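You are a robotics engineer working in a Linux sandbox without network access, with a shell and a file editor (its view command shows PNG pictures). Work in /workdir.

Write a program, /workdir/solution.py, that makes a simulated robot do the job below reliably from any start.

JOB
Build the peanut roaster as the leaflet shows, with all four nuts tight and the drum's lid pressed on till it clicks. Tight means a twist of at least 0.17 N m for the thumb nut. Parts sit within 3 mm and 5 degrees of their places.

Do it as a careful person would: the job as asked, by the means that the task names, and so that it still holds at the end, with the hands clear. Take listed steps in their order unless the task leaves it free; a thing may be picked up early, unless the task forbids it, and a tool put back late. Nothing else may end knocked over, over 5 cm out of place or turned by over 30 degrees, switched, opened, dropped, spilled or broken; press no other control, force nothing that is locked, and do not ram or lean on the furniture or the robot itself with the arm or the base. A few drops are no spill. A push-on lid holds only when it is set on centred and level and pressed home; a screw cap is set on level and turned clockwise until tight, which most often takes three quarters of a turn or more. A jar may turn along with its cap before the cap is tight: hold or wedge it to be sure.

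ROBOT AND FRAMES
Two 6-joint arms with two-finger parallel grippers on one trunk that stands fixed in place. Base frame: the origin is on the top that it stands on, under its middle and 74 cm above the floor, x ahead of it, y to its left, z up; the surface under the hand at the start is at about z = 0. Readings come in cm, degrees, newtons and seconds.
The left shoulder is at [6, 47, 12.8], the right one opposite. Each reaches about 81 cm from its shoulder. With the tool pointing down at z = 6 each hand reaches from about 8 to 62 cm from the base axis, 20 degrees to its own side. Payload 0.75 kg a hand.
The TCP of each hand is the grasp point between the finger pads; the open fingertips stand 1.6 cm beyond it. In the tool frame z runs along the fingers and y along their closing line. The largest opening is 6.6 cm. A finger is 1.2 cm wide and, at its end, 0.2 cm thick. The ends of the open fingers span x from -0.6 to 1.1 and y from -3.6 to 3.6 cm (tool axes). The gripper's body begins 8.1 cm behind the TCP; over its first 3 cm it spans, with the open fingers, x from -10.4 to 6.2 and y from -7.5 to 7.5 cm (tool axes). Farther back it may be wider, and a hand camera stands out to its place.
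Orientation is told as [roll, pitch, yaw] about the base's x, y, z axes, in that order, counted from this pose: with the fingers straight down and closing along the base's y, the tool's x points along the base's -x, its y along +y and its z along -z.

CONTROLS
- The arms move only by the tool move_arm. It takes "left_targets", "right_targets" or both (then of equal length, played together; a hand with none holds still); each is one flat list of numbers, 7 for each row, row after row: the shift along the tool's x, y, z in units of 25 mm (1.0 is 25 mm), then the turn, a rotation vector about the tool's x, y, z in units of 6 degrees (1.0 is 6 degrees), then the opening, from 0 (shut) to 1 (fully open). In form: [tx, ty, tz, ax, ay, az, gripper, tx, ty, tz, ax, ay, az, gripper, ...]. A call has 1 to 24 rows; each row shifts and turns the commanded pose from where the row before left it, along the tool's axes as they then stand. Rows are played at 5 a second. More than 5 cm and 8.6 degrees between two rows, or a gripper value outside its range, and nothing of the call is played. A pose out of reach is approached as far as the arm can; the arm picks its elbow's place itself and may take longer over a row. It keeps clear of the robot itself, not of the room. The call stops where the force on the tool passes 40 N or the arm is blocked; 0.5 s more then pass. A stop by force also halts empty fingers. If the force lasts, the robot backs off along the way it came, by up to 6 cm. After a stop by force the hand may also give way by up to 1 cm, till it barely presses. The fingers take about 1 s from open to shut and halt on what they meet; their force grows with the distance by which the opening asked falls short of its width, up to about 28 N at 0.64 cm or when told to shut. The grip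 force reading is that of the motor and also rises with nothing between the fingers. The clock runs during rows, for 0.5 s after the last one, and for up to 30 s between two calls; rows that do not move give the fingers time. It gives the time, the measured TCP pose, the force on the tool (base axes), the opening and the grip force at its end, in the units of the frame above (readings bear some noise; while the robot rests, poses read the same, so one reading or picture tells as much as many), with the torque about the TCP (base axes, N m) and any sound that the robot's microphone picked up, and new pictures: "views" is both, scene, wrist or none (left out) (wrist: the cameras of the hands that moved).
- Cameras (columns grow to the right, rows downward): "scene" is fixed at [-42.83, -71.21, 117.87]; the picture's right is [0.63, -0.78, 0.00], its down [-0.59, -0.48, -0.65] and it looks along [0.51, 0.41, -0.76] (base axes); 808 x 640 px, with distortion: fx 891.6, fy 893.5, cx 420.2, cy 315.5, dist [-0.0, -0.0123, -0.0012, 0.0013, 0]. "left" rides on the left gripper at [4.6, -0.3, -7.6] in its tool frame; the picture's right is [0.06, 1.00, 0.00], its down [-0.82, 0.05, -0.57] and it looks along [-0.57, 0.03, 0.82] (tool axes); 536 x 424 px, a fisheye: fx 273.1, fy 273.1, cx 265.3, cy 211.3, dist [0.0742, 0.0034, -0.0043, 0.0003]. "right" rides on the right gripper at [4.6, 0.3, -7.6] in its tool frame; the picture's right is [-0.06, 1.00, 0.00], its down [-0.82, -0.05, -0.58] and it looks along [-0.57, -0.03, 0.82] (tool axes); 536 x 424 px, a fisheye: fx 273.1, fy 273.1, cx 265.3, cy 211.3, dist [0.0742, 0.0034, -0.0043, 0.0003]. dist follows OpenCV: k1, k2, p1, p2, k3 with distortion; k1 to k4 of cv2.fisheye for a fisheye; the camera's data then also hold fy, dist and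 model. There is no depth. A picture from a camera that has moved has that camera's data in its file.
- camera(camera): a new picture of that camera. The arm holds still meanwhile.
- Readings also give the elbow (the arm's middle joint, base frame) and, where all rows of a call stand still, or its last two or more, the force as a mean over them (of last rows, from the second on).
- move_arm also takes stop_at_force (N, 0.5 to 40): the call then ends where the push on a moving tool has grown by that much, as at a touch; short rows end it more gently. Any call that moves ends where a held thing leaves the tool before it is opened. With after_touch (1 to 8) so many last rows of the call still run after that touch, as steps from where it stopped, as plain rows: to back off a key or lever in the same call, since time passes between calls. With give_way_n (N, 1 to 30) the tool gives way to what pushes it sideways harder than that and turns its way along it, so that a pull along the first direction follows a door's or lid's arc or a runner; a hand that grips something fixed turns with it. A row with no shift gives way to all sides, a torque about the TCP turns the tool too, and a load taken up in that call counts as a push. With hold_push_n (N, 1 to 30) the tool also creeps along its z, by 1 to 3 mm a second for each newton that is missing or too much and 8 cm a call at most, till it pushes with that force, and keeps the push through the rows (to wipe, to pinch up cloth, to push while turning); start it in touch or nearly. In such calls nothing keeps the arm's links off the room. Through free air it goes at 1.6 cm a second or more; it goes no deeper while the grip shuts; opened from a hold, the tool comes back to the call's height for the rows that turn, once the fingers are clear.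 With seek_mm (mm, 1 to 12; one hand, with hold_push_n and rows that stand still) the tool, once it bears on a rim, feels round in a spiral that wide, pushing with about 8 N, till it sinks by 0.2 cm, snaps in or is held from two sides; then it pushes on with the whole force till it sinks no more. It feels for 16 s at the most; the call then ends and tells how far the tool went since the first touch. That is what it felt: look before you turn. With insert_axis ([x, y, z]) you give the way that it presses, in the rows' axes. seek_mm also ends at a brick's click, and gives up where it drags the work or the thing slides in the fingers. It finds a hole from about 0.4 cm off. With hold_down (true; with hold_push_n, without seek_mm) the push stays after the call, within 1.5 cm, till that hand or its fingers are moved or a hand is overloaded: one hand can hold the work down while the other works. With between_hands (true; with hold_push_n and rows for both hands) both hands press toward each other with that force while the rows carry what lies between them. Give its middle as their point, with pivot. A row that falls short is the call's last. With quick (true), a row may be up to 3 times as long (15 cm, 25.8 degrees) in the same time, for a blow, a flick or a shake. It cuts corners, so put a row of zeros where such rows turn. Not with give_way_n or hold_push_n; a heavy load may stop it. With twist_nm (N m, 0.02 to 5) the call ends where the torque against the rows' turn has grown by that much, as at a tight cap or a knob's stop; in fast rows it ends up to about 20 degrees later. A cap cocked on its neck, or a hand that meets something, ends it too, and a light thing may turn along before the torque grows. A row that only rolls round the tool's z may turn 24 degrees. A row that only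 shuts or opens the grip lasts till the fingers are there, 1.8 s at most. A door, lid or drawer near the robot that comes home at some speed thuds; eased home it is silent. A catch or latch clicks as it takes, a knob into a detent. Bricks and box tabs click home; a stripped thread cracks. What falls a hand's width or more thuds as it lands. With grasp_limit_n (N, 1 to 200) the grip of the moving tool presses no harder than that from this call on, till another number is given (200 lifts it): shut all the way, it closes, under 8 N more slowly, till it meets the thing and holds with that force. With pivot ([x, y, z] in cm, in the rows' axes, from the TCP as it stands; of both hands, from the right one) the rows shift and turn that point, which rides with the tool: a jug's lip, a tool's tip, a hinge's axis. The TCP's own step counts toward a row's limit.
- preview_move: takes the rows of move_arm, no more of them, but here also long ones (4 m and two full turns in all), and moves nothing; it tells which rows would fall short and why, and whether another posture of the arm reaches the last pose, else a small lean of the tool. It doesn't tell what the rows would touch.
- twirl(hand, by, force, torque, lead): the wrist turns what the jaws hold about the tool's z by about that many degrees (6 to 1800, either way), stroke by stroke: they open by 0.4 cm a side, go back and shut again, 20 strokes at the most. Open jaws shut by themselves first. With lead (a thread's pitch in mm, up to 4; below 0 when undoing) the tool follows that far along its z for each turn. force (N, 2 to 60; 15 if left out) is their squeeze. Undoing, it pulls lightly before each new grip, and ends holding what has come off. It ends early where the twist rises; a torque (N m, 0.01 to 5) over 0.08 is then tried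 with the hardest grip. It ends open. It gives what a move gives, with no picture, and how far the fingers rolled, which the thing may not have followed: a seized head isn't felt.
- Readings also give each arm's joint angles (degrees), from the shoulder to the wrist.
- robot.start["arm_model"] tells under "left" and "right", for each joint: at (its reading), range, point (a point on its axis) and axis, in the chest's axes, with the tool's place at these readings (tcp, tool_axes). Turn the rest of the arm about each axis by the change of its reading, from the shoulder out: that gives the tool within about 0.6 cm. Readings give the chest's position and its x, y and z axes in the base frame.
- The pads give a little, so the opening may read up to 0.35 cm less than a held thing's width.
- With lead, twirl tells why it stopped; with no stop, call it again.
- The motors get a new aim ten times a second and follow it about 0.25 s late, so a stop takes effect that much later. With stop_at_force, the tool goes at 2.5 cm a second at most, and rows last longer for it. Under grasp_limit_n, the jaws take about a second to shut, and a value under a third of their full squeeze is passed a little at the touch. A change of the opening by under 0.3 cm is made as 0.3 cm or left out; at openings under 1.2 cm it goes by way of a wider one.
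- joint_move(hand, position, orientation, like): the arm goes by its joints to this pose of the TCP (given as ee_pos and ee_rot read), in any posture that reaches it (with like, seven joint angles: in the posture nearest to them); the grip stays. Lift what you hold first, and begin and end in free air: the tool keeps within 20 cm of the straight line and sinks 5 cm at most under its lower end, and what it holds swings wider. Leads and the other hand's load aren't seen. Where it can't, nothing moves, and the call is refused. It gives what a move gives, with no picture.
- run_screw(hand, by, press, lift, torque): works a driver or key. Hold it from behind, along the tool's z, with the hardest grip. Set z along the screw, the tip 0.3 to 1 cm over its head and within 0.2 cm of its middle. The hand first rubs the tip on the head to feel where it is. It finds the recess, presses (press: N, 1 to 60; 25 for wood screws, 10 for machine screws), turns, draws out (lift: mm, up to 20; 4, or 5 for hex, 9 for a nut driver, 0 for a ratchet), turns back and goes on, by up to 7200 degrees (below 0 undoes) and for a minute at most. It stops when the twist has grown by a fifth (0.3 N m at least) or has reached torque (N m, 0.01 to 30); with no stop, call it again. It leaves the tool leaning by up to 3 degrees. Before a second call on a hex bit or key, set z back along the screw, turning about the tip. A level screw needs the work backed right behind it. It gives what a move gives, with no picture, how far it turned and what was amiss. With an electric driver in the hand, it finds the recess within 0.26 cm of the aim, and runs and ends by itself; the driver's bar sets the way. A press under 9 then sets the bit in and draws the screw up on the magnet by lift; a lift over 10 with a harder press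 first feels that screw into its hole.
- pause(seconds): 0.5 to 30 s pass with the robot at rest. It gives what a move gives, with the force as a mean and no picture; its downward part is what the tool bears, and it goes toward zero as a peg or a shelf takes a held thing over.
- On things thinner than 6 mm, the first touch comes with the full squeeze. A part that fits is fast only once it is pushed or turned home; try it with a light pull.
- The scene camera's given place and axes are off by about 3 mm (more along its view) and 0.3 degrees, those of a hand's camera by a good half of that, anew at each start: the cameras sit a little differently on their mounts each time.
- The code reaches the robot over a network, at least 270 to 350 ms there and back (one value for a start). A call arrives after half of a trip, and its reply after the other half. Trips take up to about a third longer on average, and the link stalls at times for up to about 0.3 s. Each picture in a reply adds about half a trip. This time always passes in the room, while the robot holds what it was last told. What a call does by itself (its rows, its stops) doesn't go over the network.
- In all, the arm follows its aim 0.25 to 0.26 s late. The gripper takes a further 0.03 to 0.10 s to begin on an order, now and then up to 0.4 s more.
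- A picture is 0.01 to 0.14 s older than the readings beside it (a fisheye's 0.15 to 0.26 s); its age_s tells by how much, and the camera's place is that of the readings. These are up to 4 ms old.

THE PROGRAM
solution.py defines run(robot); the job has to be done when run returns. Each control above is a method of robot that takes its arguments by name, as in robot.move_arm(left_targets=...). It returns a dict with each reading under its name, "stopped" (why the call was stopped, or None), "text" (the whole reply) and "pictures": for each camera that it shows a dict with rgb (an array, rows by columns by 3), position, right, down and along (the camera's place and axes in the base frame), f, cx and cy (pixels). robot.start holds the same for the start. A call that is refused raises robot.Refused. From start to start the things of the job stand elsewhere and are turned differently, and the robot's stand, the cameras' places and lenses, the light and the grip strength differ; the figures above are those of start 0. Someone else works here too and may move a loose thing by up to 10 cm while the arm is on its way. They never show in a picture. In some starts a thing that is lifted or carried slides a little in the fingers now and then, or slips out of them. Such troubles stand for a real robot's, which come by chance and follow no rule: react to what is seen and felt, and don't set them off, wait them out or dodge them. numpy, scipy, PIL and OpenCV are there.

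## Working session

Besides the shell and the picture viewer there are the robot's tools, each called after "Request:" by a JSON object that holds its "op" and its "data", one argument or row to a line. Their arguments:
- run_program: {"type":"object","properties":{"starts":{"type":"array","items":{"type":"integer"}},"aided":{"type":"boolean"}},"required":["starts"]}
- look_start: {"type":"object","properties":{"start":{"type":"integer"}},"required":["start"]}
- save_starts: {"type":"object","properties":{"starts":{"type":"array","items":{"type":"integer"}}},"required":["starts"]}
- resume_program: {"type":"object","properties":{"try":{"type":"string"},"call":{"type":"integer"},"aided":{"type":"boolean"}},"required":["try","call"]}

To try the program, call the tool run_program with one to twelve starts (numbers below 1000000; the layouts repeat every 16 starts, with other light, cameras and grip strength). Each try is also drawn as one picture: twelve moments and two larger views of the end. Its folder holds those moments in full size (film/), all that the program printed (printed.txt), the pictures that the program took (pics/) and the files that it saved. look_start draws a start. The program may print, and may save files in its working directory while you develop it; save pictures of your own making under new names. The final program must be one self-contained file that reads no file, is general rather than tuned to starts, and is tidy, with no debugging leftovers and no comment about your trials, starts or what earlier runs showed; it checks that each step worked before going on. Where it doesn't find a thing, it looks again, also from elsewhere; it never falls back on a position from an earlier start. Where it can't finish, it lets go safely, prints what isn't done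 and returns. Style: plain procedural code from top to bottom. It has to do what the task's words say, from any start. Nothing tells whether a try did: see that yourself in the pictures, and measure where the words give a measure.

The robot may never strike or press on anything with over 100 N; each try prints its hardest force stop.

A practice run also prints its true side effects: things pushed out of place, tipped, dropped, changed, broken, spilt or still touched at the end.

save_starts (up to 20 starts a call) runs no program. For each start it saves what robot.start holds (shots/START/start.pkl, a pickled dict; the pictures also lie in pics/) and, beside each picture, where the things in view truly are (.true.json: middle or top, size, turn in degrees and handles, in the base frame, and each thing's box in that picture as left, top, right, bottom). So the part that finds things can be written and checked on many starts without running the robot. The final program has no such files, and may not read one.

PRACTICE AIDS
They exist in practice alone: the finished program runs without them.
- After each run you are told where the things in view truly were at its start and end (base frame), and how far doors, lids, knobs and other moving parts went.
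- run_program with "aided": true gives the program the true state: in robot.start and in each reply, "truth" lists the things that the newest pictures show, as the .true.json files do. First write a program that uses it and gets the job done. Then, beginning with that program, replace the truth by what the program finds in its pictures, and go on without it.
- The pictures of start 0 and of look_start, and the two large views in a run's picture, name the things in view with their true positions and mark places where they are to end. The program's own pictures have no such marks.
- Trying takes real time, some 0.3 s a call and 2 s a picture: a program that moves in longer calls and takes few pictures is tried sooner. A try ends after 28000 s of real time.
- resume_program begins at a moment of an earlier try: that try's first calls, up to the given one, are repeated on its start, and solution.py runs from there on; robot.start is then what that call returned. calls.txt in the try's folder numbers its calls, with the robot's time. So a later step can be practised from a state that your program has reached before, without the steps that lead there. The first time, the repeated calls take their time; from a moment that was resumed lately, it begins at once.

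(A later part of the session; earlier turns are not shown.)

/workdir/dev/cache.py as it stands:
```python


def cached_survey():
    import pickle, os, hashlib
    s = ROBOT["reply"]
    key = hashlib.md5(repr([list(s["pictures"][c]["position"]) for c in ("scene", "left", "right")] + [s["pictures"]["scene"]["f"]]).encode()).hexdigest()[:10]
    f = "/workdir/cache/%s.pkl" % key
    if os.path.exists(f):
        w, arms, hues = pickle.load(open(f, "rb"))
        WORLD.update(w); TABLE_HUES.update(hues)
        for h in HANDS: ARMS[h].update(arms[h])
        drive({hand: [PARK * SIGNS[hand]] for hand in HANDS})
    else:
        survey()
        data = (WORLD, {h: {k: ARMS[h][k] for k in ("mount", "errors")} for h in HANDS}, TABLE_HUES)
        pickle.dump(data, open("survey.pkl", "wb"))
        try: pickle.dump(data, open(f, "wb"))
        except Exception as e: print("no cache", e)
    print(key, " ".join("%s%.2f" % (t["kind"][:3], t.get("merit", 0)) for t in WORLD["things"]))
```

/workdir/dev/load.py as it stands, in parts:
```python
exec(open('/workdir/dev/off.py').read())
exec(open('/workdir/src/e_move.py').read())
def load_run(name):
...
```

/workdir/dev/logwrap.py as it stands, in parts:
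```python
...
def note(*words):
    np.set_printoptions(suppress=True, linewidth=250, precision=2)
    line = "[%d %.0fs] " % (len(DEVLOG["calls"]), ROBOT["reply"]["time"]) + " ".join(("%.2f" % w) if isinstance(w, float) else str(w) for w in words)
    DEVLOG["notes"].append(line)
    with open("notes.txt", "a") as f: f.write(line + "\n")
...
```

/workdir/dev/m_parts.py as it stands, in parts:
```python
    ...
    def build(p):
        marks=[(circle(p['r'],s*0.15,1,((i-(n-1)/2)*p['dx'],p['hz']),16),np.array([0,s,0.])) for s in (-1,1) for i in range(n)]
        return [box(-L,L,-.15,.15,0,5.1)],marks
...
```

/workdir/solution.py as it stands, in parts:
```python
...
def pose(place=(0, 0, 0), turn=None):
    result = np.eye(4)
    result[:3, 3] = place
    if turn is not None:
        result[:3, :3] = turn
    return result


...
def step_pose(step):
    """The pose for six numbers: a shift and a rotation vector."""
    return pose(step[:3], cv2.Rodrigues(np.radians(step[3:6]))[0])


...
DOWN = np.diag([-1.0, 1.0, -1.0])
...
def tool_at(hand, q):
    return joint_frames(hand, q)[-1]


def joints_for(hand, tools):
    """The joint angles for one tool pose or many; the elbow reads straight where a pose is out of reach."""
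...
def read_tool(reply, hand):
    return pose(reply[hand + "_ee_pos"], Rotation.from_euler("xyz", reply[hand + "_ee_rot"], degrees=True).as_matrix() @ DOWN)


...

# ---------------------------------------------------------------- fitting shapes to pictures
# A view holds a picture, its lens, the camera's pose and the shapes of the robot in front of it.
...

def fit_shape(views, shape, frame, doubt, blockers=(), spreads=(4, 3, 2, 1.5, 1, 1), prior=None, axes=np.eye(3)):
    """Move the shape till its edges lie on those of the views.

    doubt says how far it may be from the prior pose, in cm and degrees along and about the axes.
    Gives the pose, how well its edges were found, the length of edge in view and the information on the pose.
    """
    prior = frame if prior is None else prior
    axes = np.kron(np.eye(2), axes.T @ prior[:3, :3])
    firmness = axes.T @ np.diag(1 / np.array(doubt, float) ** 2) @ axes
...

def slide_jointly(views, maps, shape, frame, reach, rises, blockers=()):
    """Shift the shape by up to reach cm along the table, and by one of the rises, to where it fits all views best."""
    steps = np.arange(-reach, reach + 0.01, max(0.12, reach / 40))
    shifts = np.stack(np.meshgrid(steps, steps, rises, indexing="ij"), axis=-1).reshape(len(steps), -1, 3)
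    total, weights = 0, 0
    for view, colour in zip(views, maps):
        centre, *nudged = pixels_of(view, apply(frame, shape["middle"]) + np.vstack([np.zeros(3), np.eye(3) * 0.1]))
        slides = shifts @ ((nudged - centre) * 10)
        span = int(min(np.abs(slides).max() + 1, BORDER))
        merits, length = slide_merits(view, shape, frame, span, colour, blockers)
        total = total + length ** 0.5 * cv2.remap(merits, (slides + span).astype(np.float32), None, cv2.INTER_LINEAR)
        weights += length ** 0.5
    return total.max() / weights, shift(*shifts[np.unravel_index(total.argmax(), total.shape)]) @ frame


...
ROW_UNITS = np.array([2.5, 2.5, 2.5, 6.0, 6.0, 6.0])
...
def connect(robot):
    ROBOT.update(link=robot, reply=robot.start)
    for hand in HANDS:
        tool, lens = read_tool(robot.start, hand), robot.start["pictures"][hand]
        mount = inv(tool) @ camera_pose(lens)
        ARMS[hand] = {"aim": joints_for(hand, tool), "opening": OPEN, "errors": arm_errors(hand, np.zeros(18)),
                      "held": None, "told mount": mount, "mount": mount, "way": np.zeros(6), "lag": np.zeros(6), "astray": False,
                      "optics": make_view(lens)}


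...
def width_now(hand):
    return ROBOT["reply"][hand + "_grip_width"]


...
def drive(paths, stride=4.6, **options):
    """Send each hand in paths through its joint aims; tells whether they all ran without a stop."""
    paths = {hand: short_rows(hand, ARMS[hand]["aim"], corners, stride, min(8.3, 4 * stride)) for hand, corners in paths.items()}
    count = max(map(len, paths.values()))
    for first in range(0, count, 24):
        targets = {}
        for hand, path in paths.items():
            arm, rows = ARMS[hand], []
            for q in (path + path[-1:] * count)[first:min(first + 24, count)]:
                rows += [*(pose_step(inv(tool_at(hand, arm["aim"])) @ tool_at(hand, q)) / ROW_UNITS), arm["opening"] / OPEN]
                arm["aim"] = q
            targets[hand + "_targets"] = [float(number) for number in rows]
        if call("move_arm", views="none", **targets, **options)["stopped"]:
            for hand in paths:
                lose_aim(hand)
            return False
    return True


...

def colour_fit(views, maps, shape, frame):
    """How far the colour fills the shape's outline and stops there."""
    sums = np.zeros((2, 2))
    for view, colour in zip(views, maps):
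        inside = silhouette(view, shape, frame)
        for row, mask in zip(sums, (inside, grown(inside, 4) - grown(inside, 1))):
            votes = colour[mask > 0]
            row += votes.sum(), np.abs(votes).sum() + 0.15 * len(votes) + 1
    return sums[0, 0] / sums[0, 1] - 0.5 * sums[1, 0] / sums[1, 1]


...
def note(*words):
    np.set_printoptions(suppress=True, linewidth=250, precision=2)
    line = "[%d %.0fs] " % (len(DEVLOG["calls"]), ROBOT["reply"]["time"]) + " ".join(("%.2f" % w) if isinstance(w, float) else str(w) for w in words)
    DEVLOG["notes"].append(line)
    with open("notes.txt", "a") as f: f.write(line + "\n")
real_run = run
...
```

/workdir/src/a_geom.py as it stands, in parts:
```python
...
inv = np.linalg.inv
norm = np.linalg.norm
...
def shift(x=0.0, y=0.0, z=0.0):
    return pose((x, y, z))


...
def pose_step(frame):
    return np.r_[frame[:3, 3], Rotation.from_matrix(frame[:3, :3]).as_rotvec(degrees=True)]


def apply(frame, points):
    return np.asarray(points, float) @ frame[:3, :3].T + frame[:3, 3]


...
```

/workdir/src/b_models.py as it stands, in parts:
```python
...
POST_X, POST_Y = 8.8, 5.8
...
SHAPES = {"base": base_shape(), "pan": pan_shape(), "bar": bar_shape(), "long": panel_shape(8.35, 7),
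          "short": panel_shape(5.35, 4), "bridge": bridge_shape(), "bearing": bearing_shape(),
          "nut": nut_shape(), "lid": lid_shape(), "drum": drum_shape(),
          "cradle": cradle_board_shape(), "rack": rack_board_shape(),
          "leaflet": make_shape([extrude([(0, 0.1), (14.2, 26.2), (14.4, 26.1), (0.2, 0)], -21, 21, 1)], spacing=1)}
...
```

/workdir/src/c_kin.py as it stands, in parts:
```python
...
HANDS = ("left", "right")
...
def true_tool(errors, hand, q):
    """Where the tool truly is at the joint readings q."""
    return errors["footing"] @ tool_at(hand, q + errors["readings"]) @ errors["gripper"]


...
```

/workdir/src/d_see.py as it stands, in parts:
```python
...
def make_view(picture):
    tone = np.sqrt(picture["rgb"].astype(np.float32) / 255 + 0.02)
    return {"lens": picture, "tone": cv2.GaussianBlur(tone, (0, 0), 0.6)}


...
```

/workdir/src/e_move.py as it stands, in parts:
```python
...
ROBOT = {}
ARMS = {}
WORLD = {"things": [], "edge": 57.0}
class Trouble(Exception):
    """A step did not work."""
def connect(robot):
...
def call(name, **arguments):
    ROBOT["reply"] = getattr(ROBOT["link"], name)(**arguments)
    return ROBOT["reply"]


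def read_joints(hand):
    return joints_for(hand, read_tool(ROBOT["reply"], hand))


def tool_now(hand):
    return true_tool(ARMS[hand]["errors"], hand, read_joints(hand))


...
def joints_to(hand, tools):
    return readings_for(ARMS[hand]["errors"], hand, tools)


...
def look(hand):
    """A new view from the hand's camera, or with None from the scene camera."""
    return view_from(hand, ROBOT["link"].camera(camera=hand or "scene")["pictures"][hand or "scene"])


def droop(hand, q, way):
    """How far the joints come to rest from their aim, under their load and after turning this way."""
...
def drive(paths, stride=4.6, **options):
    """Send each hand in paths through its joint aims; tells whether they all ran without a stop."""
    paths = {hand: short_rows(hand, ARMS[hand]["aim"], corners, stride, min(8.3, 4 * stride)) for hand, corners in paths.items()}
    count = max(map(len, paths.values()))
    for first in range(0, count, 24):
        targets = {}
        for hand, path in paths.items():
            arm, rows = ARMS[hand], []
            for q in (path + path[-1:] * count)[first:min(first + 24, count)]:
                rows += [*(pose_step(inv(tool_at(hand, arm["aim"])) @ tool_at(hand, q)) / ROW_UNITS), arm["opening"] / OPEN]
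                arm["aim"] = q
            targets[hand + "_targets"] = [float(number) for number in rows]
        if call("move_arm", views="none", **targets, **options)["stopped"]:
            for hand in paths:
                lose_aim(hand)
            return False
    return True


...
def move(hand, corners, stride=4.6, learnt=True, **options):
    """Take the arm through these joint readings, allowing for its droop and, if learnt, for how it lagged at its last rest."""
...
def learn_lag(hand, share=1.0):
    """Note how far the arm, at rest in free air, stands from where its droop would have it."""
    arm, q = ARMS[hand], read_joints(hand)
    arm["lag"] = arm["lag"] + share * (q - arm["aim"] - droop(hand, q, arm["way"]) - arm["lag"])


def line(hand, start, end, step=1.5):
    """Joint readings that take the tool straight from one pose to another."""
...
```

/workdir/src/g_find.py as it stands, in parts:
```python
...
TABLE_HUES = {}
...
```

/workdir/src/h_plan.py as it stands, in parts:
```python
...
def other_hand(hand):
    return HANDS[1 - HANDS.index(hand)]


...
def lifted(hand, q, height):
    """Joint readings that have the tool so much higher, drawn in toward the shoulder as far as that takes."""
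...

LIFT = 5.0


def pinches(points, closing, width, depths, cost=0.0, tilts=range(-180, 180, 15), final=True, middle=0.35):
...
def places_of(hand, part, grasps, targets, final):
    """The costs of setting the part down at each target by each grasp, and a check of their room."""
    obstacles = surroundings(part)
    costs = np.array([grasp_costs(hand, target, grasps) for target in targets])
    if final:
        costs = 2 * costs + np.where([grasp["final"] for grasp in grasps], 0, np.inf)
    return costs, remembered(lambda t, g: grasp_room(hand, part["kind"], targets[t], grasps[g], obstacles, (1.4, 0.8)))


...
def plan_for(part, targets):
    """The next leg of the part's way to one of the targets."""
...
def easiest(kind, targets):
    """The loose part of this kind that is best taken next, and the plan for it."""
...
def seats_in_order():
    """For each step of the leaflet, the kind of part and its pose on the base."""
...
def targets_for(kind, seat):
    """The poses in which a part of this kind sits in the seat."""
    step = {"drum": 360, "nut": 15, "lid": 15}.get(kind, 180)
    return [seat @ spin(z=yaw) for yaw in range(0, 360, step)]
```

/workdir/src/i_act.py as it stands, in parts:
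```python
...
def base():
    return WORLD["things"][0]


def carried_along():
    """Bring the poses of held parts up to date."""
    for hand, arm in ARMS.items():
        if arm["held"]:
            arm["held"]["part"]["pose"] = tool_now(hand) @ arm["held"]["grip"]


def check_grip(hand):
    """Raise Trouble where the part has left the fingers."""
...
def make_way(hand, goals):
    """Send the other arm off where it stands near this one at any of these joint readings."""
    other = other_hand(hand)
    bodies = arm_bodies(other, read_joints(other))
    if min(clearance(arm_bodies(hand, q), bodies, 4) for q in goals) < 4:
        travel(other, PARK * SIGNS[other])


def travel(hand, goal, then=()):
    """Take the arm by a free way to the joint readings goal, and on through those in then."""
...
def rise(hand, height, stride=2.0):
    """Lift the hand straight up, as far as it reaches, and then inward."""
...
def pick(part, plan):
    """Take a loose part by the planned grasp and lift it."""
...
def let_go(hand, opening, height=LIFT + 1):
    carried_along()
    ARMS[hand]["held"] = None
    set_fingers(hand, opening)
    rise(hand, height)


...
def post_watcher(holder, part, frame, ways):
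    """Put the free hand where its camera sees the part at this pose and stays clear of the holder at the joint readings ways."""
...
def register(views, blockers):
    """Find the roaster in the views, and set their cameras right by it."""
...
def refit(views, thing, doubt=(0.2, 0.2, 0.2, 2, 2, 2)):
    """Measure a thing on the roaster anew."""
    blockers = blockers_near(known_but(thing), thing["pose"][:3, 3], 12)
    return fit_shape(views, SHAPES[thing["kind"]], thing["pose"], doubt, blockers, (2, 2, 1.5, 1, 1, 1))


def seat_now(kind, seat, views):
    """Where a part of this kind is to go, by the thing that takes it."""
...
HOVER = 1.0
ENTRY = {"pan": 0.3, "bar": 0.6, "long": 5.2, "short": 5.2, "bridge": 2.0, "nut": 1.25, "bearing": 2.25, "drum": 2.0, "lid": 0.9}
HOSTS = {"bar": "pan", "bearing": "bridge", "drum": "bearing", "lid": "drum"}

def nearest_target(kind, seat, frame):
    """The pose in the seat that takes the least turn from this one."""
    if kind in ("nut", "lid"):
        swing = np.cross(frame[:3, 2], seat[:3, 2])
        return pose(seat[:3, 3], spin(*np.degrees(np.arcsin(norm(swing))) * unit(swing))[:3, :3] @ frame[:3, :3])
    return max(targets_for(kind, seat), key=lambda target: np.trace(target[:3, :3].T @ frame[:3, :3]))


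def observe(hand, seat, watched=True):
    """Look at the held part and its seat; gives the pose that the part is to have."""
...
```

```bash
cd /workdir
python - <<'E'
s=open('/workdir/src/e_move.py').read()
s=s.replace('''        if call("move_arm", views="none", **targets, **options)["stopped"]:
            for hand in paths:''','''        reply = call("move_arm", views="none", **targets, **options)
        if reply["stopped"] or "out of reach" in reply["text"]:
            for hand in paths:''')
open('/workdir/src/e_move.py','w').write(s)
s=open('/workdir/src/h_plan.py').read()
s=s.replace('''    if final:
        costs = 2 * costs + np.where([grasp["final"] for grasp in grasps], 0, np.inf)
''','''    if final:
        elbows = joints_to(hand, np.array(targets)[:, None] @ shift(z=ENTRY[part["kind"]]) @ np.array([grasp["frame"] for grasp in grasps]))[..., 2]
        costs = 2 * costs + np.exp((52 - elbows) / 14) + np.where([grasp["final"] for grasp in grasps], 0, np.inf)
''')
s=s.replace('''LIFT = 5.0
''','''LIFT = 5.0
ENTRY = {"pan": 0.3, "bar": 0.6, "long": 5.2, "short": 5.2, "bridge": 2.0, "nut": 1.25, "bearing": 2.25, "drum": 1.6, "lid": 0.9}
''')
open('/workdir/src/h_plan.py','w').write(s)
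s=open('/workdir/src/i_act.py').read()
s=s.replace('''ENTRY = {"pan": 0.3, "bar": 0.6, "long": 5.2, "short": 5.2, "bridge": 2.0, "nut": 1.25, "bearing": 2.25, "drum": 2.0, "lid": 0.9}
''','')
open('/workdir/src/i_act.py','w').write(s)
E
cat > src/j_fit.py <<'E'


# ---------------------------------------------------------------- feeling parts into their seats
# The big joints stick by several millimetres. So the shoulder alone bears down while the wrist alone searches.

PANELS = ("long", "short")
BEAR = 0.45
HALF_SPANS = {"bar": 4.25, "long": 8.35, "short": 5.35, "bridge": POST_Y}


def offset(hand, target):
    """How the held part lies from the target, by the arm's readings."""
    carried_along()
    return pose_step(inv(target) @ ARMS[hand]["held"]["part"]["pose"])


def tool_for(hand, frame):
    return frame @ inv(ARMS[hand]["held"]["grip"])


def joint_effects(hand, target):
    """How a degree of each joint shifts and turns the held part, in the target's axes."""
    q, arm = read_joints(hand), ARMS[hand]
    steps = [pose_step(inv(target) @ true_tool(arm["errors"], hand, q + nudge) @ arm["held"]["grip"])
             for nudge in np.vstack([np.zeros(6), 0.1 * np.eye(6)])]
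    return 10 * (np.array(steps[1:]) - steps[0]).T


def take_up_slack(hand):
    """Note how far each joint's aim has to lead for it to turn one way or the other."""
    arm, q = ARMS[hand], read_joints(hand)
    arm["usual lead"] = np.array([0.1 * way - droop(hand, q, way * np.ones(6)) for way in (-1, 1)])
    arm["lead"] = arm["usual lead"].copy()
    arm["lead"][1, 1] = np.clip(arm["aim"][1] - q[1], arm["lead"][1, 1], arm["lead"][1, 1] + 0.3)


def slide(hand, target, spot, height):
    """Bear down toward this height over the target, and slide the part to the spot: along, across and turned."""
    arm, q, effects, now = ARMS[hand], read_joints(hand), joint_effects(hand, target), offset(hand, target)
    turn = np.zeros(6)
    if spot is not None:
        turn[3:] = np.clip(np.linalg.solve(effects[[0, 1, 5], 3:], spot - now[[0, 1, 5]]), -3, 3)
    way = np.sign(turn) * (np.abs(turn) > 0.04)
    sides = (way > 0).astype(int), np.arange(6)
    aim = np.where(way != 0, q + turn + arm["lead"][sides], arm["aim"])
    aim[1] = q[1] + arm["lead"][1, 1] + (height - now[2] - effects[2] @ turn) / effects[2, 1]
    drive({hand: [aim]}, 0.13 if spot is not None else 0.2)
    check_grip(hand)
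    after = read_joints(hand)
    lead = arm["aim"] - after + 0.15 * way * ((after - q) * way < 0.04)
    usual = arm["usual lead"][sides]
    arm["lead"][sides] = np.where(way != 0, np.clip(lead, usual - 1.2, usual + 1.2), arm["lead"][sides])
    note("  slide", spot, height, "->", offset(hand, target), "F", ROBOT["reply"][hand + "_ft_force"], "aim-q", arm["aim"] - after, "dq", after - q, tru(hand))
    return offset(hand, target)[2]


def touch_down(hand, target, entry):
    """Lower the part till it bears on the rim of its seat or sinks in; gives its height."""
    take_up_slack(hand)
    height = slide(hand, target, None, entry - BEAR)
    for _ in range(4):
        if height < entry + 0.12:
            break
        ARMS[hand]["lead"][1, 1] += 0.15
        height = slide(hand, target, None, entry - BEAR)
    return height


def search(hand, target, entry, top):
    """Sweep the part to and fro on the rim; tells whether it sank."""
    side = 1 if offset(hand, target)[1] > 0 else -1
    for number, along in enumerate((0, 0.1, -0.1, 0.03, 0.2, -0.2)):
        for across in (0.25 * side, -0.25 * side):
            height = slide(hand, target, np.array([along, across, 0]), entry - BEAR - 0.04 * number)
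            if height < top - 0.17:
                return True
        side = -side
    return False


def end_heights(hand, target):
    part = ARMS[hand]["held"]["part"]
    half = HALF_SPANS.get(part["kind"], 0)
    return apply(inv(target) @ part["pose"], [[half, 0, 0], [-half, 0, 0]])[:, 2]


def swing_in(hand, target, ends):
    """With one end in its seat, swing the other over its own."""
    low = 1 if ends[0] < ends[1] else -1
    half, height = HALF_SPANS[ARMS[hand]["held"]["part"]["kind"]], offset(hand, target)[2]
    for across in (0.1, -0.1, 0.1):
        slide(hand, target, np.array([0.12 * low, across, -low * np.degrees(across / half)]), height - 0.3)


def push_home(hand, target):
    """Take a part that has entered down to its seat; tells whether it got there."""
    height = offset(hand, target)[2]
    for _ in range(7):
        goal = max(height - 1.6, -0.4)
        move(hand, line(hand, tool_now(hand), tool_for(hand, shift(z=goal) @ target)), 0.5)
        check_grip(hand)
        before, height = height, offset(hand, target)[2]
        note("  home", offset(hand, target), ROBOT["reply"][hand + "_ft_force"], tru(hand))
        if height < 0.15 or height > before - 0.15:
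            break
    return height < 0.25


def approach(hand, plan, seat):
    """Bring the held part over its seat, with the other hand watching; gives its target and whether it is watched."""
    part, target = ARMS[hand]["held"]["part"], plan["target"]
    kind = part["kind"]
    clear = ENTRY[kind] + (3.0 if kind in PANELS else 1.4)
    hover = joints_to(hand, tool_for(hand, shift(z=clear) @ target))
    above = lifted(hand, hover, 2.5)
    make_way(hand, [hover, above])
    ways = [hover, above, lifted(hand, hover, 7), joints_to(hand, tool_for(hand, target))]
    watched = post_watcher(hand, part, shift(z=ENTRY[kind] + HOVER) @ target, ways)
    travel(hand, above)
    for _ in range(3):
        move(hand, [lifted(hand, hover, 1.5), hover], 1.0)
        learn_lag(hand, 0.6)
        note("q", read_joints(hand))
        target = observe(hand, seat, watched)
        hover = joints_to(hand, tool_for(hand, shift(z=clear) @ target))
        miss = offset(hand, target)
        if norm(miss[:2]) < 0.6 and norm(miss[3:]) < 3:
            break
    return target, watched


def feel_in(hand, seat, target, watched):
    """Work the held part from above its seat into it; gives the target, or None where it did not go in."""
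    kind = ARMS[hand]["held"]["part"]["kind"]
    entry, start = ENTRY[kind], target @ shift(y=0.5 * (kind in PANELS))
    over = [tool_for(hand, shift(z=entry + rise) @ start) for rise in (2.8 if kind in PANELS else 1.4, 0.55)]
    move(hand, [joints_to(hand, shift(z=1.2) @ over[0]), joints_to(hand, over[0])] + line(hand, *over), 0.6)
    note("  near", offset(hand, target), ARMS[hand]["aim"] - read_joints(hand))
    top = touch_down(hand, target, entry)
    if top > entry + 0.4:
        return None
    if top > entry - 0.22 and not search(hand, target, entry, top):
        return None
    for _ in range(4 * (kind in HALF_SPANS)):
        target = observe(hand, seat, watched)
        ends = end_heights(hand, target)
        note("ENDS", ends)
        if ends.max() < entry - 0.2 or ends.min() < entry - 1.3:
            break
        swing_in(hand, target, ends)
    if kind in HALF_SPANS and ends.max() > entry - 0.2:
        return None
    return target
E
cat > dev/state.py <<'E'


def tru(hand, p=None):
    p = p or ARMS[hand]["held"]["part"]
    ts = [t for t in ROBOT["reply"].get("truth") or [] if norm(np.array(t["centre"]) - apply(p["pose"], SHAPES[p["kind"]]["middle"])) < 1.2 and "base" not in t["name"]]
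    return (ts[0]["foot_top_z"], ts[0]["tilt"], ts[0]["yaw"]) if ts else ""


def state_key():
    import hashlib
    r = ROBOT["reply"]
    return "/workdir/cache/st_%s.pkl" % hashlib.md5(repr([r["time"], r["left_ee_pos"], r["right_ee_pos"]]).encode()).hexdigest()[:12]


def checkpoint(tag):
    import pickle
    call("pause", seconds=0.5)
    arms = {h: {k: v for k, v in ARMS[h].items() if k != "optics"} for h in HANDS}
    lens = {h: {k: v for k, v in ARMS[h]["optics"]["lens"].items() if k != "rgb"} for h in HANDS}
    pickle.dump((WORLD, arms, TABLE_HUES, lens, tag), open(state_key(), "wb"))
    note("CHECKPOINT", tag)


def begin(robot):
    """-> tag of the checkpoint resumed from, or None"""
    import pickle
    if robot.start["time"] > 0.2:
        ROBOT.update(link=robot, reply=robot.start)
        w, arms, hues, lens, tag = pickle.load(open(state_key(), "rb"))
        WORLD.update(w); TABLE_HUES.update(hues); ARMS.update(arms)
        for h in HANDS: ARMS[h]["optics"] = make_view(dict(lens[h], rgb=np.zeros((424, 536, 3), np.uint8)))
        return tag
    connect(robot)
    cached_survey()
E
cat > dev/x3.py <<'E'


def settle(hand, part, seat, target):
    kind = part["kind"]
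    part["pose"] = target
    views = [look(hand), look(other_hand(hand))]
    register(views, [(SHAPES[kind], target)])
    target = nearest_target(kind, seat_now(kind, seat, views), target); part["pose"] = target
    fit = refit(views, part, (0.3, 0.3, 0.3, 3, 3, 3))
    note("RESULT", kind, fit["score"], pose_step(inv(target) @ fit["pose"]))
    part.update(pose=fit["pose"], seat=inv(base()["pose"]) @ fit["pose"], meant=nearest_target(kind, seat, inv(base()["pose"]) @ fit["pose"]))


def insert(part, plan, seat):
    hand, kind = plan["hand"], part["kind"]
    target, watched = approach(hand, plan, seat)
    target = feel_in(hand, seat, target, watched)
    if target is None or (kind != "nut" and not push_home(hand, target)):
        note("FAILED", kind); rise(hand, ENTRY[kind] + 3 - offset(hand, plan["target"])[2]); return False
    if kind == "nut":
        checkpoint(("nut", hand, target))
        nut_test(hand, part, target)
        return True
    let_go(hand, plan["release"])
    settle(hand, part, seat, target)
    return True


def nut_test(hand, part, target):
    for h in (0.6, 0.3):
        slide(hand, target, None, offset(hand, target)[2] - 0.4)
    observe(hand, inv(base()["pose"]) @ target, True)
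    for i in range(3):
        r = call("twirl", hand=hand, by=360, lead=1.0, torque=0.3)
        note("twirl", pose_step(inv(target) @ tool_now(hand))[:3], read_joints(hand), r["text"].split("chest axes")[1][60:], tru(hand, part))
        look(hand); look(other_hand(hand))
    raise Trouble("end")


def run(robot):
    tag = begin(robot)
    order = seats_in_order()
    for kind, seat in order[9:11] + order[13:]:
        targets = targets_for(kind, base()["pose"] @ seat)
        part, plan = easiest(kind, targets)
        if not plan.get("final"): note("skip", kind); continue
        note("PICK", kind, plan["hand"], part["pose"][:3, 3], plan["cost"])
        pick(part, plan)
        plan = plan_for(part, targets)
        if not insert(part, plan, seat) and not insert(part, plan, seat): return
E
cat > dev/mk.sh <<'E'
#!/bin/sh
cd /workdir; dev/build.sh src/[a-y]_*.py dev/cache.py dev/state.py "$@" dev/logwrap.py
E
dev/mk.sh dev/x3.py; V=0 timeout 500 python dev/plan.py 2>&1 | tail -30; cat dev/plan.py
```

```text
2036 solution.py
exec(open('/workdir/dev/load.py').read())
for f in('f_survey','g_find','h_plan'): exec(open(f'/workdir/src/{f}.py').read())
def desc(p,frame):
    if p['cost']==np.inf: return 'NONE'
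    h=p['hand'];t=frame@p['grasp']['frame'];s='%s c%.1f w%.1f o%.1f lean%.0f'%(h[0],p['cost'],p['grasp']['width'],p['opening'] or 0,angle_between(t[:3,2],-UP))
    if 'meeting' in p: return s+' HANDOVER'
    t=p['target']@p['grasp']['frame'];return s+'>%.0f'%angle_between(t[:3,2],-UP)+('' if p['final'] else ' STOP%s'%p['target'][:2,3])
for st in map(int,sys.argv[1:]):
    B,V=calibrated(st);W=world(st);WORLD['things']=W;WORLD['edge']=57.5 if st in(0,3,11) else 62.5;out=[]
    for kind,seat in seats_in_order():
        T=targets_for(kind,B@seat);t0=time.time()
        part,p=easiest(kind,T);s=kind+': ';part=part or loose_parts(kind)[0]
        for leg in range(4):
            p=plan_for(part,T) if leg else p;s+=desc(p,part['pose'])+'; '
            for h in HANDS: ARMS[h]['held']=None
            if p['cost']==np.inf or p.get('final'): break
            if 'meeting' in p: part['pose']=p['meeting'];ARMS[other_hand(p['hand'])]['held']=dict(p['taken'],part=part,grip=inv(p['taken']['frame']))
            else: part['pose']=p['target']
        part['pose']=T[0];part['seat']=seat
        if time.time()-t0>6: s+='%.0fs'%(time.time()-t0)
        out.append(s)
    print(st,'\n  '.join(out) if os.environ.get('V') else ' | '.join(o for o in out if 'NONE' in o or o[-1]=='s' or o.count(';')>2 or 'HAND' in o or 'drum' in o),flush=True)
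```

Request:
{"op": "run_program", "data": {
  "starts": [0,4,1],
  "aided": true
}}

```text
start 0: the program ran to its end; ended at 1 s after 1 calls; force stops 0; side effects: none; picture: runs/011_start0/film.png
truly, at the start (base frame, cm): roaster base middle [31.5, -2.0, 4.1], turned -90.0 degrees; ash pan middle [32.7, 45.4, 1.7], turned 82.0 degrees; grate bar middle [35.3, -18.5, 1.0], turned -14.0 degrees; grate bar middle [26.4, -44.2, 2.0], turned 29.0 degrees; grate bar middle [23.8, -18.3, 1.0], turned -152.0 degrees; grate bar middle [20.4, -35.0, 1.0], turned -90.0 degrees; long side panel middle [42.0, -22.4, 3.6], turned 0.0 degrees; short end panel middle [43.0, -30.0, 3.6], turned 0.0 degrees; red bridge middle [28.5, -55.0, 3.0], turned 62.0 degrees; brass bearing middle [30.6, 13.9, 2.4], turned -4.0 degrees; long side panel middle [42.0, -26.2, 3.6], turned 0.0 degrees; short end panel middle [43.0, -33.8, 3.6], turned 0.0 degrees; red bridge middle [43.2, -40.5, 4.0], turned 106.0 degrees; brass bearing middle [35.2, 17.0, 2.4], turned -90.0 degrees; roasting drum middle [46.5, 26.9, 7.6], turned -90.0 degrees; thumb nut middle [25.9, 16.9, 1.8], turned 33.0 degrees
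truly, at the end (base frame, cm): roaster base middle [31.5, -2.0, 4.1], turned -90.0 degrees; ash pan middle [32.7, 45.4, 1.7], turned 82.0 degrees; grate bar middle [35.3, -18.5, 1.0], turned -14.0 degrees; grate bar middle [26.4, -44.2, 2.0], turned 29.0 degrees; grate bar middle [23.8, -18.3, 1.0], turned -152.0 degrees; grate bar middle [20.4, -35.0, 1.0], turned -90.0 degrees; long side panel middle [42.0, -22.4, 3.6], turned 0.0 degrees; short end panel middle [43.0, -30.0, 3.6], turned 0.0 degrees; red bridge middle [28.5, -55.0, 3.0], turned 62.0 degrees; brass bearing middle [30.6, 13.9, 2.4], turned -4.0 degrees; long side panel middle [42.0, -26.2, 3.6], turned 0.0 degrees; short end panel middle [43.0, -33.8, 3.6], turned 0.0 degrees; red bridge middle [43.2, -40.5, 4.0], turned 106.0 degrees; brass bearing middle [35.2, 17.0, 2.4], turned -90.0 degrees; roasting drum middle [46.5, 26.9, 7.6], turned -90.0 degrees; thumb nut middle [25.9, 16.9, 1.8], turned 33.0 degrees
a92f91ab59 bas0.00 lea0.84 rac0.65 cra0.74 lon0.76 lon0.75 sho0.76 sho0.74 dru0.72 pan0.93 bri0.95 bri0.93 lid0.82 bea0.87 bea0.85 nut0.89 nut0.86 nut0.85 nut0.82 bar0.83 bar0.98 bar0.94 bar0.91
                  ~~~~~~~~~~~^^^^^^^^^^^^^^^^^^^^^^^^^^^^^^^^^^^
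  File "solution.py", line 1303, in plan_direct
    costs, place_room = places_of(hand, part, grasps, targets, final)
                        ~~~~~~~~~^^^^^^^^^^^^^^^^^^^^^^^^^^^^^^^^^^^^
  File "solution.py", line 1292, in places_of
    elbows = joints_to(hand, np.array(targets)[:, None] @ shift(z=ENTRY[part["kind"]]) @ np.array([grasp["frame"] for grasp in grasps]))[..., 2]
             ~~~~~~~~~^^^^^^^^^^^^^^^^^^^^^^^^^^^^^^^^^^^^^^^^^^^^^^^^^^^^^^^^^^^^^^^^^^^^^^^^^^^^^^^^^^^^^^^^^^^^^^^^^^^^^^^^^^^^^^^^^^
  File "solution.py", line 646, in joints_to
    return readings_for(ARMS[hand]["errors"], hand, tools)
  File "solution.py", line 411, in readings_for
    return joints_for(hand, inv(errors["footing"]) @ tools @ inv(errors["gripper"])) - errors["readings"]
           ~~~~~~~~~~^^^^^^^^^^^^^^^^^^^^^^^^^^^^^^^^^^^^^^^^^^^^^^^^^^^^^^^^^^^^^^^
  File "solution.py", line 378, in joints_for
    forearm = Rotation.from_euler("ZY", np.stack([waist, lean + bend], axis=-1)).as_matrix()
              ~~~~~~~~~~~~~~~~~~~^^^^^^^^^^^^^^^^^^^^^^^^^^^^^^^^^^^^^^^^^^^^^^^
  File "scipy/spatial/transform/_rotation.pyx", line 1428, in scipy.spatial.transform._rotation.Rotation.from_euler
  File "scipy/spatial/transform/_rotation.pyx", line 541, in scipy.spatial.transform._rotation._format_angles
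ValueError: Expected `angles` to be at most 2-dimensional with width equal to number of axes specified, got (2, 144, 2) for shape

real 1 cpu 1

start 4: the program ran to its end; ended at 3 s after 1 calls; force stops 0; side effects: none; picture: runs/011_start4/film.png
truly, at the start (base frame, cm): roaster base middle [32.2, 0.3, 4.1], turned -87.0 degrees; ash pan middle [35.2, 38.8, 2.0], turned -90.0 degrees; grate bar middle [26.5, -40.2, 2.0], turned 35.0 degrees; grate bar middle [19.0, -23.6, 1.6], turned -137.0 degrees; grate bar middle [47.9, -47.2, 1.0], turned 164.0 degrees; grate bar middle [18.2, -13.5, 1.0], turned 6.0 degrees; long side panel middle [42.0, -17.4, 3.6], turned 0.0 degrees; short end panel middle [43.0, -25.0, 3.6], turned 0.0 degrees; red bridge middle [39.7, -33.7, 4.0], turned -85.0 degrees; brass bearing middle [18.9, 37.4, 1.4], turned 88.0 degrees; long side panel middle [42.0, -21.2, 3.6], turned 0.0 degrees; short end panel middle [43.0, -28.8, 3.6], turned 0.0 degrees; red bridge middle [48.5, -38.1, 4.0], turned -94.0 degrees; brass bearing middle [35.2, 22.0, 2.4], turned -90.0 degrees; roasting drum middle [46.5, 31.9, 7.6], turned -90.0 degrees; thumb nut middle [34.1, 50.5, 0.8], turned -9.0 degrees
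truly, at the end (base frame, cm): roaster base middle [32.2, 0.3, 4.1], turned -87.0 degrees; ash pan middle [35.2, 38.8, 2.0], turned -90.0 degrees; grate bar middle [26.5, -40.2, 2.0], turned 35.0 degrees; grate bar middle [19.0, -23.6, 1.6], turned -137.0 degrees; grate bar middle [47.9, -47.2, 1.0], turned 164.0 degrees; grate bar middle [18.2, -13.5, 1.0], turned 6.0 degrees; long side panel middle [42.0, -17.4, 3.6], turned 0.0 degrees; short end panel middle [43.0, -25.0, 3.6], turned 0.0 degrees; red bridge middle [39.7, -33.7, 4.0], turned -85.0 degrees; brass bearing middle [18.9, 37.4, 1.4], turned 88.0 degrees; long side panel middle [42.0, -21.2, 3.6], turned 0.0 degrees; short end panel middle [43.0, -28.8, 3.6], turned 0.0 degrees; red bridge middle [48.5, -38.1, 4.0], turned -94.0 degrees; brass bearing middle [35.2, 22.0, 2.4], turned -90.0 degrees; roasting drum middle [46.5, 31.9, 7.6], turned -90.0 degrees; thumb nut middle [34.1, 50.5, 0.8], turned -9.0 degrees
93927d0bf3 bas0.00 lea0.78 rac0.69 cra0.67 lon0.70 lon0.69 sho0.71 sho0.80 dru0.73 pan0.91 bri0.89 bri0.93 lid0.80 bea0.82 bea0.80 nut0.80 nut0.84 nut0.90 nut0.81 bar1.01 bar0.99 bar0.89 bar0.98
                  ~~~~~~~~~~~^^^^^^^^^^^^^^^^^^^^^^^^^^^^^^^^^^^
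  File "solution.py", line 1303, in plan_direct
    costs, place_room = places_of(hand, part, grasps, targets, final)
                        ~~~~~~~~~^^^^^^^^^^^^^^^^^^^^^^^^^^^^^^^^^^^^
  File "solution.py", line 1292, in places_of
    elbows = joints_to(hand, np.array(targets)[:, None] @ shift(z=ENTRY[part["kind"]]) @ np.array([grasp["frame"] for grasp in grasps]))[..., 2]
             ~~~~~~~~~^^^^^^^^^^^^^^^^^^^^^^^^^^^^^^^^^^^^^^^^^^^^^^^^^^^^^^^^^^^^^^^^^^^^^^^^^^^^^^^^^^^^^^^^^^^^^^^^^^^^^^^^^^^^^^^^^^
  File "solution.py", line 646, in joints_to
    return readings_for(ARMS[hand]["errors"], hand, tools)
  File "solution.py", line 411, in readings_for
    return joints_for(hand, inv(errors["footing"]) @ tools @ inv(errors["gripper"])) - errors["readings"]
           ~~~~~~~~~~^^^^^^^^^^^^^^^^^^^^^^^^^^^^^^^^^^^^^^^^^^^^^^^^^^^^^^^^^^^^^^^
  File "solution.py", line 378, in joints_for
    forearm = Rotation.from_euler("ZY", np.stack([waist, lean + bend], axis=-1)).as_matrix()
              ~~~~~~~~~~~~~~~~~~~^^^^^^^^^^^^^^^^^^^^^^^^^^^^^^^^^^^^^^^^^^^^^^^
  File "scipy/spatial/transform/_rotation.pyx", line 1428, in scipy.spatial.transform._rotation.Rotation.from_euler
  File "scipy/spatial/transform/_rotation.pyx", line 541, in scipy.spatial.transform._rotation._format_angles
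ValueError: Expected `angles` to be at most 2-dimensional with width equal to number of axes specified, got (2, 144, 2) for shape

real 3 cpu 1

start 1: the program ran to its end; ended at 3 s after 1 calls; force stops 0; side effects: none; picture: runs/011_start1/film.png
truly, at the start (base frame, cm): roaster base middle [30.6, 2.9, 4.1], turned -89.0 degrees; ash pan middle [36.0, 47.9, 1.9], turned -93.0 degrees; grate bar middle [23.7, -39.4, 2.0], turned -20.0 degrees; grate bar middle [27.4, -14.4, 1.7], turned 61.0 degrees; grate bar middle [15.3, -14.7, 1.0], turned -50.0 degrees; grate bar middle [19.9, -30.8, 1.2], turned -41.0 degrees; long side panel middle [42.0, -17.5, 3.6], turned 0.0 degrees; short end panel middle [43.0, -25.1, 3.6], turned 0.0 degrees; red bridge middle [33.7, -48.8, 3.0], turned 66.0 degrees; brass bearing middle [15.8, 25.4, 1.4], turned 145.0 degrees; long side panel middle [42.0, -21.3, 3.6], turned 0.0 degrees; short end panel middle [43.0, -28.9, 3.6], turned 0.0 degrees; red bridge middle [46.0, -34.3, 4.0], turned -96.0 degrees; brass bearing middle [35.2, 22.0, 2.4], turned -90.0 degrees; roasting drum middle [46.5, 31.9, 7.6], turned -90.0 degrees; thumb nut middle [19.4, 45.2, 0.8], turned -115.0 degrees
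truly, at the end (base frame, cm): roaster base middle [30.6, 2.9, 4.1], turned -89.0 degrees; ash pan middle [36.0, 47.9, 1.9], turned -93.0 degrees; grate bar middle [23.7, -39.4, 2.0], turned -20.0 degrees; grate bar middle [27.4, -14.4, 1.7], turned 61.0 degrees; grate bar middle [15.3, -14.7, 1.0], turned -50.0 degrees; grate bar middle [19.9, -30.8, 1.2], turned -41.0 degrees; long side panel middle [42.0, -17.5, 3.6], turned 0.0 degrees; short end panel middle [43.0, -25.1, 3.6], turned 0.0 degrees; red bridge middle [33.7, -48.8, 3.0], turned 66.0 degrees; brass bearing middle [15.8, 25.4, 1.4], turned 145.0 degrees; long side panel middle [42.0, -21.3, 3.6], turned 0.0 degrees; short end panel middle [43.0, -28.9, 3.6], turned 0.0 degrees; red bridge middle [46.0, -34.3, 4.0], turned -96.0 degrees; brass bearing middle [35.2, 22.0, 2.4], turned -90.0 degrees; roasting drum middle [46.5, 31.9, 7.6], turned -90.0 degrees; thumb nut middle [19.4, 45.2, 0.8], turned -115.0 degrees
de8c1e3441 bas0.00 lea0.77 rac0.64 cra0.70 lon0.72 lon0.57 sho0.67 sho0.68 dru0.55 pan0.83 bri0.83 bri0.87 lid0.79 bea0.76 bea0.69 nut0.79 nut0.76 nut0.73 nut0.72 bar0.95 bar0.92 bar0.89 bar0.91
                  ~~~~~~~~~~~^^^^^^^^^^^^^^^^^^^^^^^^^^^^^^^^^^^
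  File "solution.py", line 1303, in plan_direct
    costs, place_room = places_of(hand, part, grasps, targets, final)
                        ~~~~~~~~~^^^^^^^^^^^^^^^^^^^^^^^^^^^^^^^^^^^^
  File "solution.py", line 1292, in places_of
    elbows = joints_to(hand, np.array(targets)[:, None] @ shift(z=ENTRY[part["kind"]]) @ np.array([grasp["frame"] for grasp in grasps]))[..., 2]
             ~~~~~~~~~^^^^^^^^^^^^^^^^^^^^^^^^^^^^^^^^^^^^^^^^^^^^^^^^^^^^^^^^^^^^^^^^^^^^^^^^^^^^^^^^^^^^^^^^^^^^^^^^^^^^^^^^^^^^^^^^^^
  File "solution.py", line 646, in joints_to
    return readings_for(ARMS[hand]["errors"], hand, tools)
  File "solution.py", line 411, in readings_for
    return joints_for(hand, inv(errors["footing"]) @ tools @ inv(errors["gripper"])) - errors["readings"]
           ~~~~~~~~~~^^^^^^^^^^^^^^^^^^^^^^^^^^^^^^^^^^^^^^^^^^^^^^^^^^^^^^^^^^^^^^^
  File "solution.py", line 378, in joints_for
    forearm = Rotation.from_euler("ZY", np.stack([waist, lean + bend], axis=-1)).as_matrix()
              ~~~~~~~~~~~~~~~~~~~^^^^^^^^^^^^^^^^^^^^^^^^^^^^^^^^^^^^^^^^^^^^^^^
  File "scipy/spatial/transform/_rotation.pyx", line 1428, in scipy.spatial.transform._rotation.Rotation.from_euler
  File "scipy/spatial/transform/_rotation.pyx", line 541, in scipy.spatial.transform._rotation._format_angles
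ValueError: Expected `angles` to be at most 2-dimensional with width equal to number of axes specified, got (2, 144, 2) for shape

real 3 cpu 1
```

```bash
cd /workdir && python - <<'E'
s=open('/workdir/src/h_plan.py').read()
s=s.replace('''        elbows = joints_to(hand, np.array(targets)[:, None] @ shift(z=ENTRY[part["kind"]]) @ np.array([grasp["frame"] for grasp in grasps]))[..., 2]
''','''        frames = shift(z=ENTRY[part["kind"]]) @ np.array([grasp["frame"] for grasp in grasps])
        elbows = np.array([joints_to(hand, target @ frames)[:, 2] for target in targets])
''')
open('/workdir/src/h_plan.py','w').write(s)
E
cat > dev/mock.py <<'E'
"""Runs solution.py on an ideal robot with stubbed vision, to catch slips in the code: mock.py <start with cached survey>"""
import sys,pickle,os,time,traceback,numpy as np
st=int(sys.argv[1]);os.makedirs('/tmp/mock',exist_ok=True);os.chdir('/tmp/mock')
if os.path.exists('notes.txt'): os.remove('notes.txt')
G={};exec(compile(open('/workdir/solution.py').read(),'solution.py','exec'),G);globals().update({k:v for k,v in G.items() if k[:2]!='__'})
start=pickle.load(open(f'/workdir/shots/{st}/start.pkl','rb'))
class Mock:
    class Refused(Exception): pass
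    def __init__(s):
        s.start=start;s.T={h:read_tool(start,h) for h in HANDS};s.w={h:6.6 for h in HANDS};s.t=0
    def reply(s,dt):
        s.t+=dt;r=dict(start,time=s.t,stopped=None,text='chest axes',pictures={},truth=[])
        for h in HANDS:
            q=joints_for(h,s.T[h]);q=q+droop(h,q,ARMS[h]['way']);T=tool_at(h,q)
            r[h+'_ee_pos']=T[:3,3].tolist();r[h+'_ee_rot']=Rotation.from_matrix(T[:3,:3]@DOWN).as_euler('xyz',degrees=True).tolist();r[h+'_grip_width']=s.w[h]
        s.last=r;return r
    def move_arm(s,**k):
        for h in HANDS:
            if h+'_targets' in k:
                rows=np.array(k[h+'_targets']).reshape(-1,7);assert 1<=len(rows)<=24
                for row in rows:
                    d=row[:6]*ROW_UNITS
                    assert norm(d[:3])<=5 and (norm(d[3:])<=8.6 or (norm(d[:5])<1e-6 and abs(d[5])<=24)) and 0<=row[6]<=1,row
                    s.T[h]=s.T[h]@step_pose(d);w=row[6]*6.6
                    if w<0.1:
                        f=sys._getframe()
                        while f and 'grasp' not in f.f_locals: f=f.f_back
                        w=(ARMS[h]['held']['width'] if ARMS[h]['held'] else f.f_locals['grasp']['width'] if f else 2.4)-0.05
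                    s.w[h]=w
        return s.reply(len(rows)/5+.8)
    def joint_move(s,hand,position,orientation,like=None):
        s.T[hand]=pose(position,Rotation.from_euler('xyz',orientation,degrees=True).as_matrix()@DOWN);return s.reply(1)
    def pause(s,seconds): return s.reply(seconds)
    def twirl(s,**k): return s.reply(10)
    def camera(s,camera):
        p=dict(start['pictures'][camera])
        if camera!='scene':
            C=read_tool(s.last,camera)@ARMS[camera]['told mount'];p.update(position=C[:3,3],right=C[:3,0],down=C[:3,1],along=C[:3,2])
        return {'pictures':{camera:p}}
real_fit=G['fit_shape']
def fake_fit(views,shape,frame,doubt,blockers=(),spreads=(1,),prior=None,axes=np.eye(3)):
    r=real_fit(views,shape,frame,doubt,blockers,(1,),prior,axes);return dict(r,pose=frame if prior is None else prior,score=0.75)
G['fit_shape']=fake_fit;G['slide_jointly']=lambda views,maps,shape,frame,*a,**k:(0.5,frame);G['colour_fit']=lambda *a:0.8
if len(sys.argv)>2: exec(open(sys.argv[2]).read())
G['run'](Mock())
E
dev/mk.sh dev/x3.py; python dev/mock.py 0; grep -v -E 'cam|base|held|off' /tmp/mock/notes.txt | cut -c1-150 | tail -40
```

```text
2037 solution.py
a92f91ab59 bas0.00 lea0.84 rac0.65 cra0.74 lon0.76 lon0.75 sho0.76 sho0.74 dru0.72 pan0.93 bri0.95 bri0.93 lid0.82 bea0.87 bea0.85 nut0.89 nut0.86 nut0.85 nut0.82 bar0.83 bar0.98 bar0.94 bar0.91
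Traceback (most recent call last):
  File "solution.py", line 2033, in run
    real_run(Logged(robot))
    ~~~~~~~~^^^^^^^^^^^^^^^
  File "solution.py", line 2002, in run
    if not insert(part, plan, seat) and not insert(part, plan, seat): return
           ~~~~~~^^^^^^^^^^^^^^^^^^
  File "solution.py", line 1974, in insert
    nut_test(hand, part, target)
    ~~~~~~~~^^^^^^^^^^^^^^^^^^^^
  File "solution.py", line 1989, in nut_test
    raise Trouble("end")
Trouble: end

real 5 cpu 8
[1 1s] PICK bridge right [ 42.63 -40.72   1.16] 1.92
[3 5s] look bridge merit 0.99 0.75 moved [ 0. -0.  0. -0.  0.  0.]
[5 8s] reach bridge [-0. -0. -0. -0. -0. -0.] [-0.9, -0.3, 0.5]
[6 9s] shut bridge 4.09 0.00
[10 21s] q [ 58.94  30.04  66.75  21.3   55.95 -36.2 ]
[13 25s]   near [-0.   -0.    2.54  0.   -0.   -0.  ] [ 0.07 -0.42  0.02  0.39 -0.54 -0.2 ]
[14 27s]   slide None 1.55 -> [ 0.03  0.07  1.45  0.92 -0.53 -0.01] F [-0.9, -0.3, 0.5] aim-q [ 0.07 -0.43  0.02  0.39 -0.53 -0.2 ] dq [-0.    1.08 -0
[16 27s] ENDS [1.5  1.39]
[17 28s]   home [-0.   -0.   -0.16  0.   -0.   -0.  ] [-0.9, -0.3, 0.5] 
[21 31s] RESULT bridge 0.75 [0. 0. 0. 0. 0. 0.]
[21 31s] PICK bridge right [ 27.87 -55.27   0.13] 0.39
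[23 36s] look bridge merit 0.99 0.75 moved [ 0.  0.  0.  0. -0. -0.]
[25 39s] reach bridge [-0.  0.  0.  0.  0.  0.] [-0.9, -0.3, 0.5]
[26 40s] shut bridge 1.31 0.00
[30 52s] q [53.39 16.96 85.78  4.66 75.38 54.02]
[33 55s]   near [-0.    0.    2.55  0.    0.    0.  ] [ 0.07 -0.28  0.04  0.21 -0.23  0.2 ]
[34 57s]   slide None 1.55 -> [ 0.06  0.09  1.47  1.14 -0.81 -0.01] F [-0.9, -0.3, 0.5] aim-q [ 0.07 -0.29  0.05  0.21 -0.21  0.2 ] dq [-0.    1.42 -0
[36 57s] ENDS [1.55 1.39]
[37 59s]   home [ 0.    0.   -0.13  0.    0.    0.  ] [-0.9, -0.3, 0.5] 
[41 61s] RESULT bridge 0.75 [0. 0. 0. 0. 0. 0.]
[41 61s] PICK nut left [25.28 16.72  0.95] 0.58
[43 65s] look nut merit 0.99 0.75 moved [ 0. -0.  0. -0. -0.  0.]
[45 68s] reach nut [ 0.  0. -0. -0.  0.  0.] [0.0, -0.5, -1.6]
[46 69s] shut nut 2.35 0.20
[51 81s] q [-52.76  32.    65.06   0.05  81.21 -22.81]
[54 85s]   near [ 0.  -0.   1.8  0.   0.  -0. ] [ 0.07 -0.4   0.04 -0.15 -0.23  0.2 ]
[55 87s]   slide None 0.80 -> [-0.07  0.05  0.71  0.75  0.96 -0.  ] F [0.0, -0.5, -1.6] aim-q [ 0.07 -0.41  0.04 -0.15 -0.22  0.2 ] dq [ 0.    1.23 -0
[56 87s] CHECKPOINT ('nut', 'left', array([[ 0.97,  0.26,  0.  , 36.6 ],
       [-0.26,  0.97, -0.  ,  6.58],
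       [-0.  ,  0.  ,  1.  ,  6.95],
       [ 0.  ,  0.  ,  0.  ,  1.  ]]))
[57 89s]   slide None 0.31 -> [-0.11  0.08  0.22  1.09  1.39 -0.01] F [0.0, -0.5, -1.6] aim-q [ 0.07 -0.41  0.04 -0.15 -0.21  0.2 ] dq [-0.    0.56 -0
[58 90s]   slide None -0.18 -> [-0.16  0.12 -0.28  1.43  1.83 -0.01] F [0.0, -0.5, -1.6] aim-q [ 0.07 -0.42  0.04 -0.15 -0.2   0.2 ] dq [-0.    0.56 -
[61 100s] twirl [0.   0.04 1.67] [-52.75  34.62  66.24   0.05  79.73 -22.81]  
[64 110s] twirl [0.   0.04 1.67] [-52.75  34.62  66.24   0.05  79.73 -22.81]  
[67 120s] twirl [0.   0.04 1.67] [-52.75  34.62  66.24   0.05  79.73 -22.81]  
```

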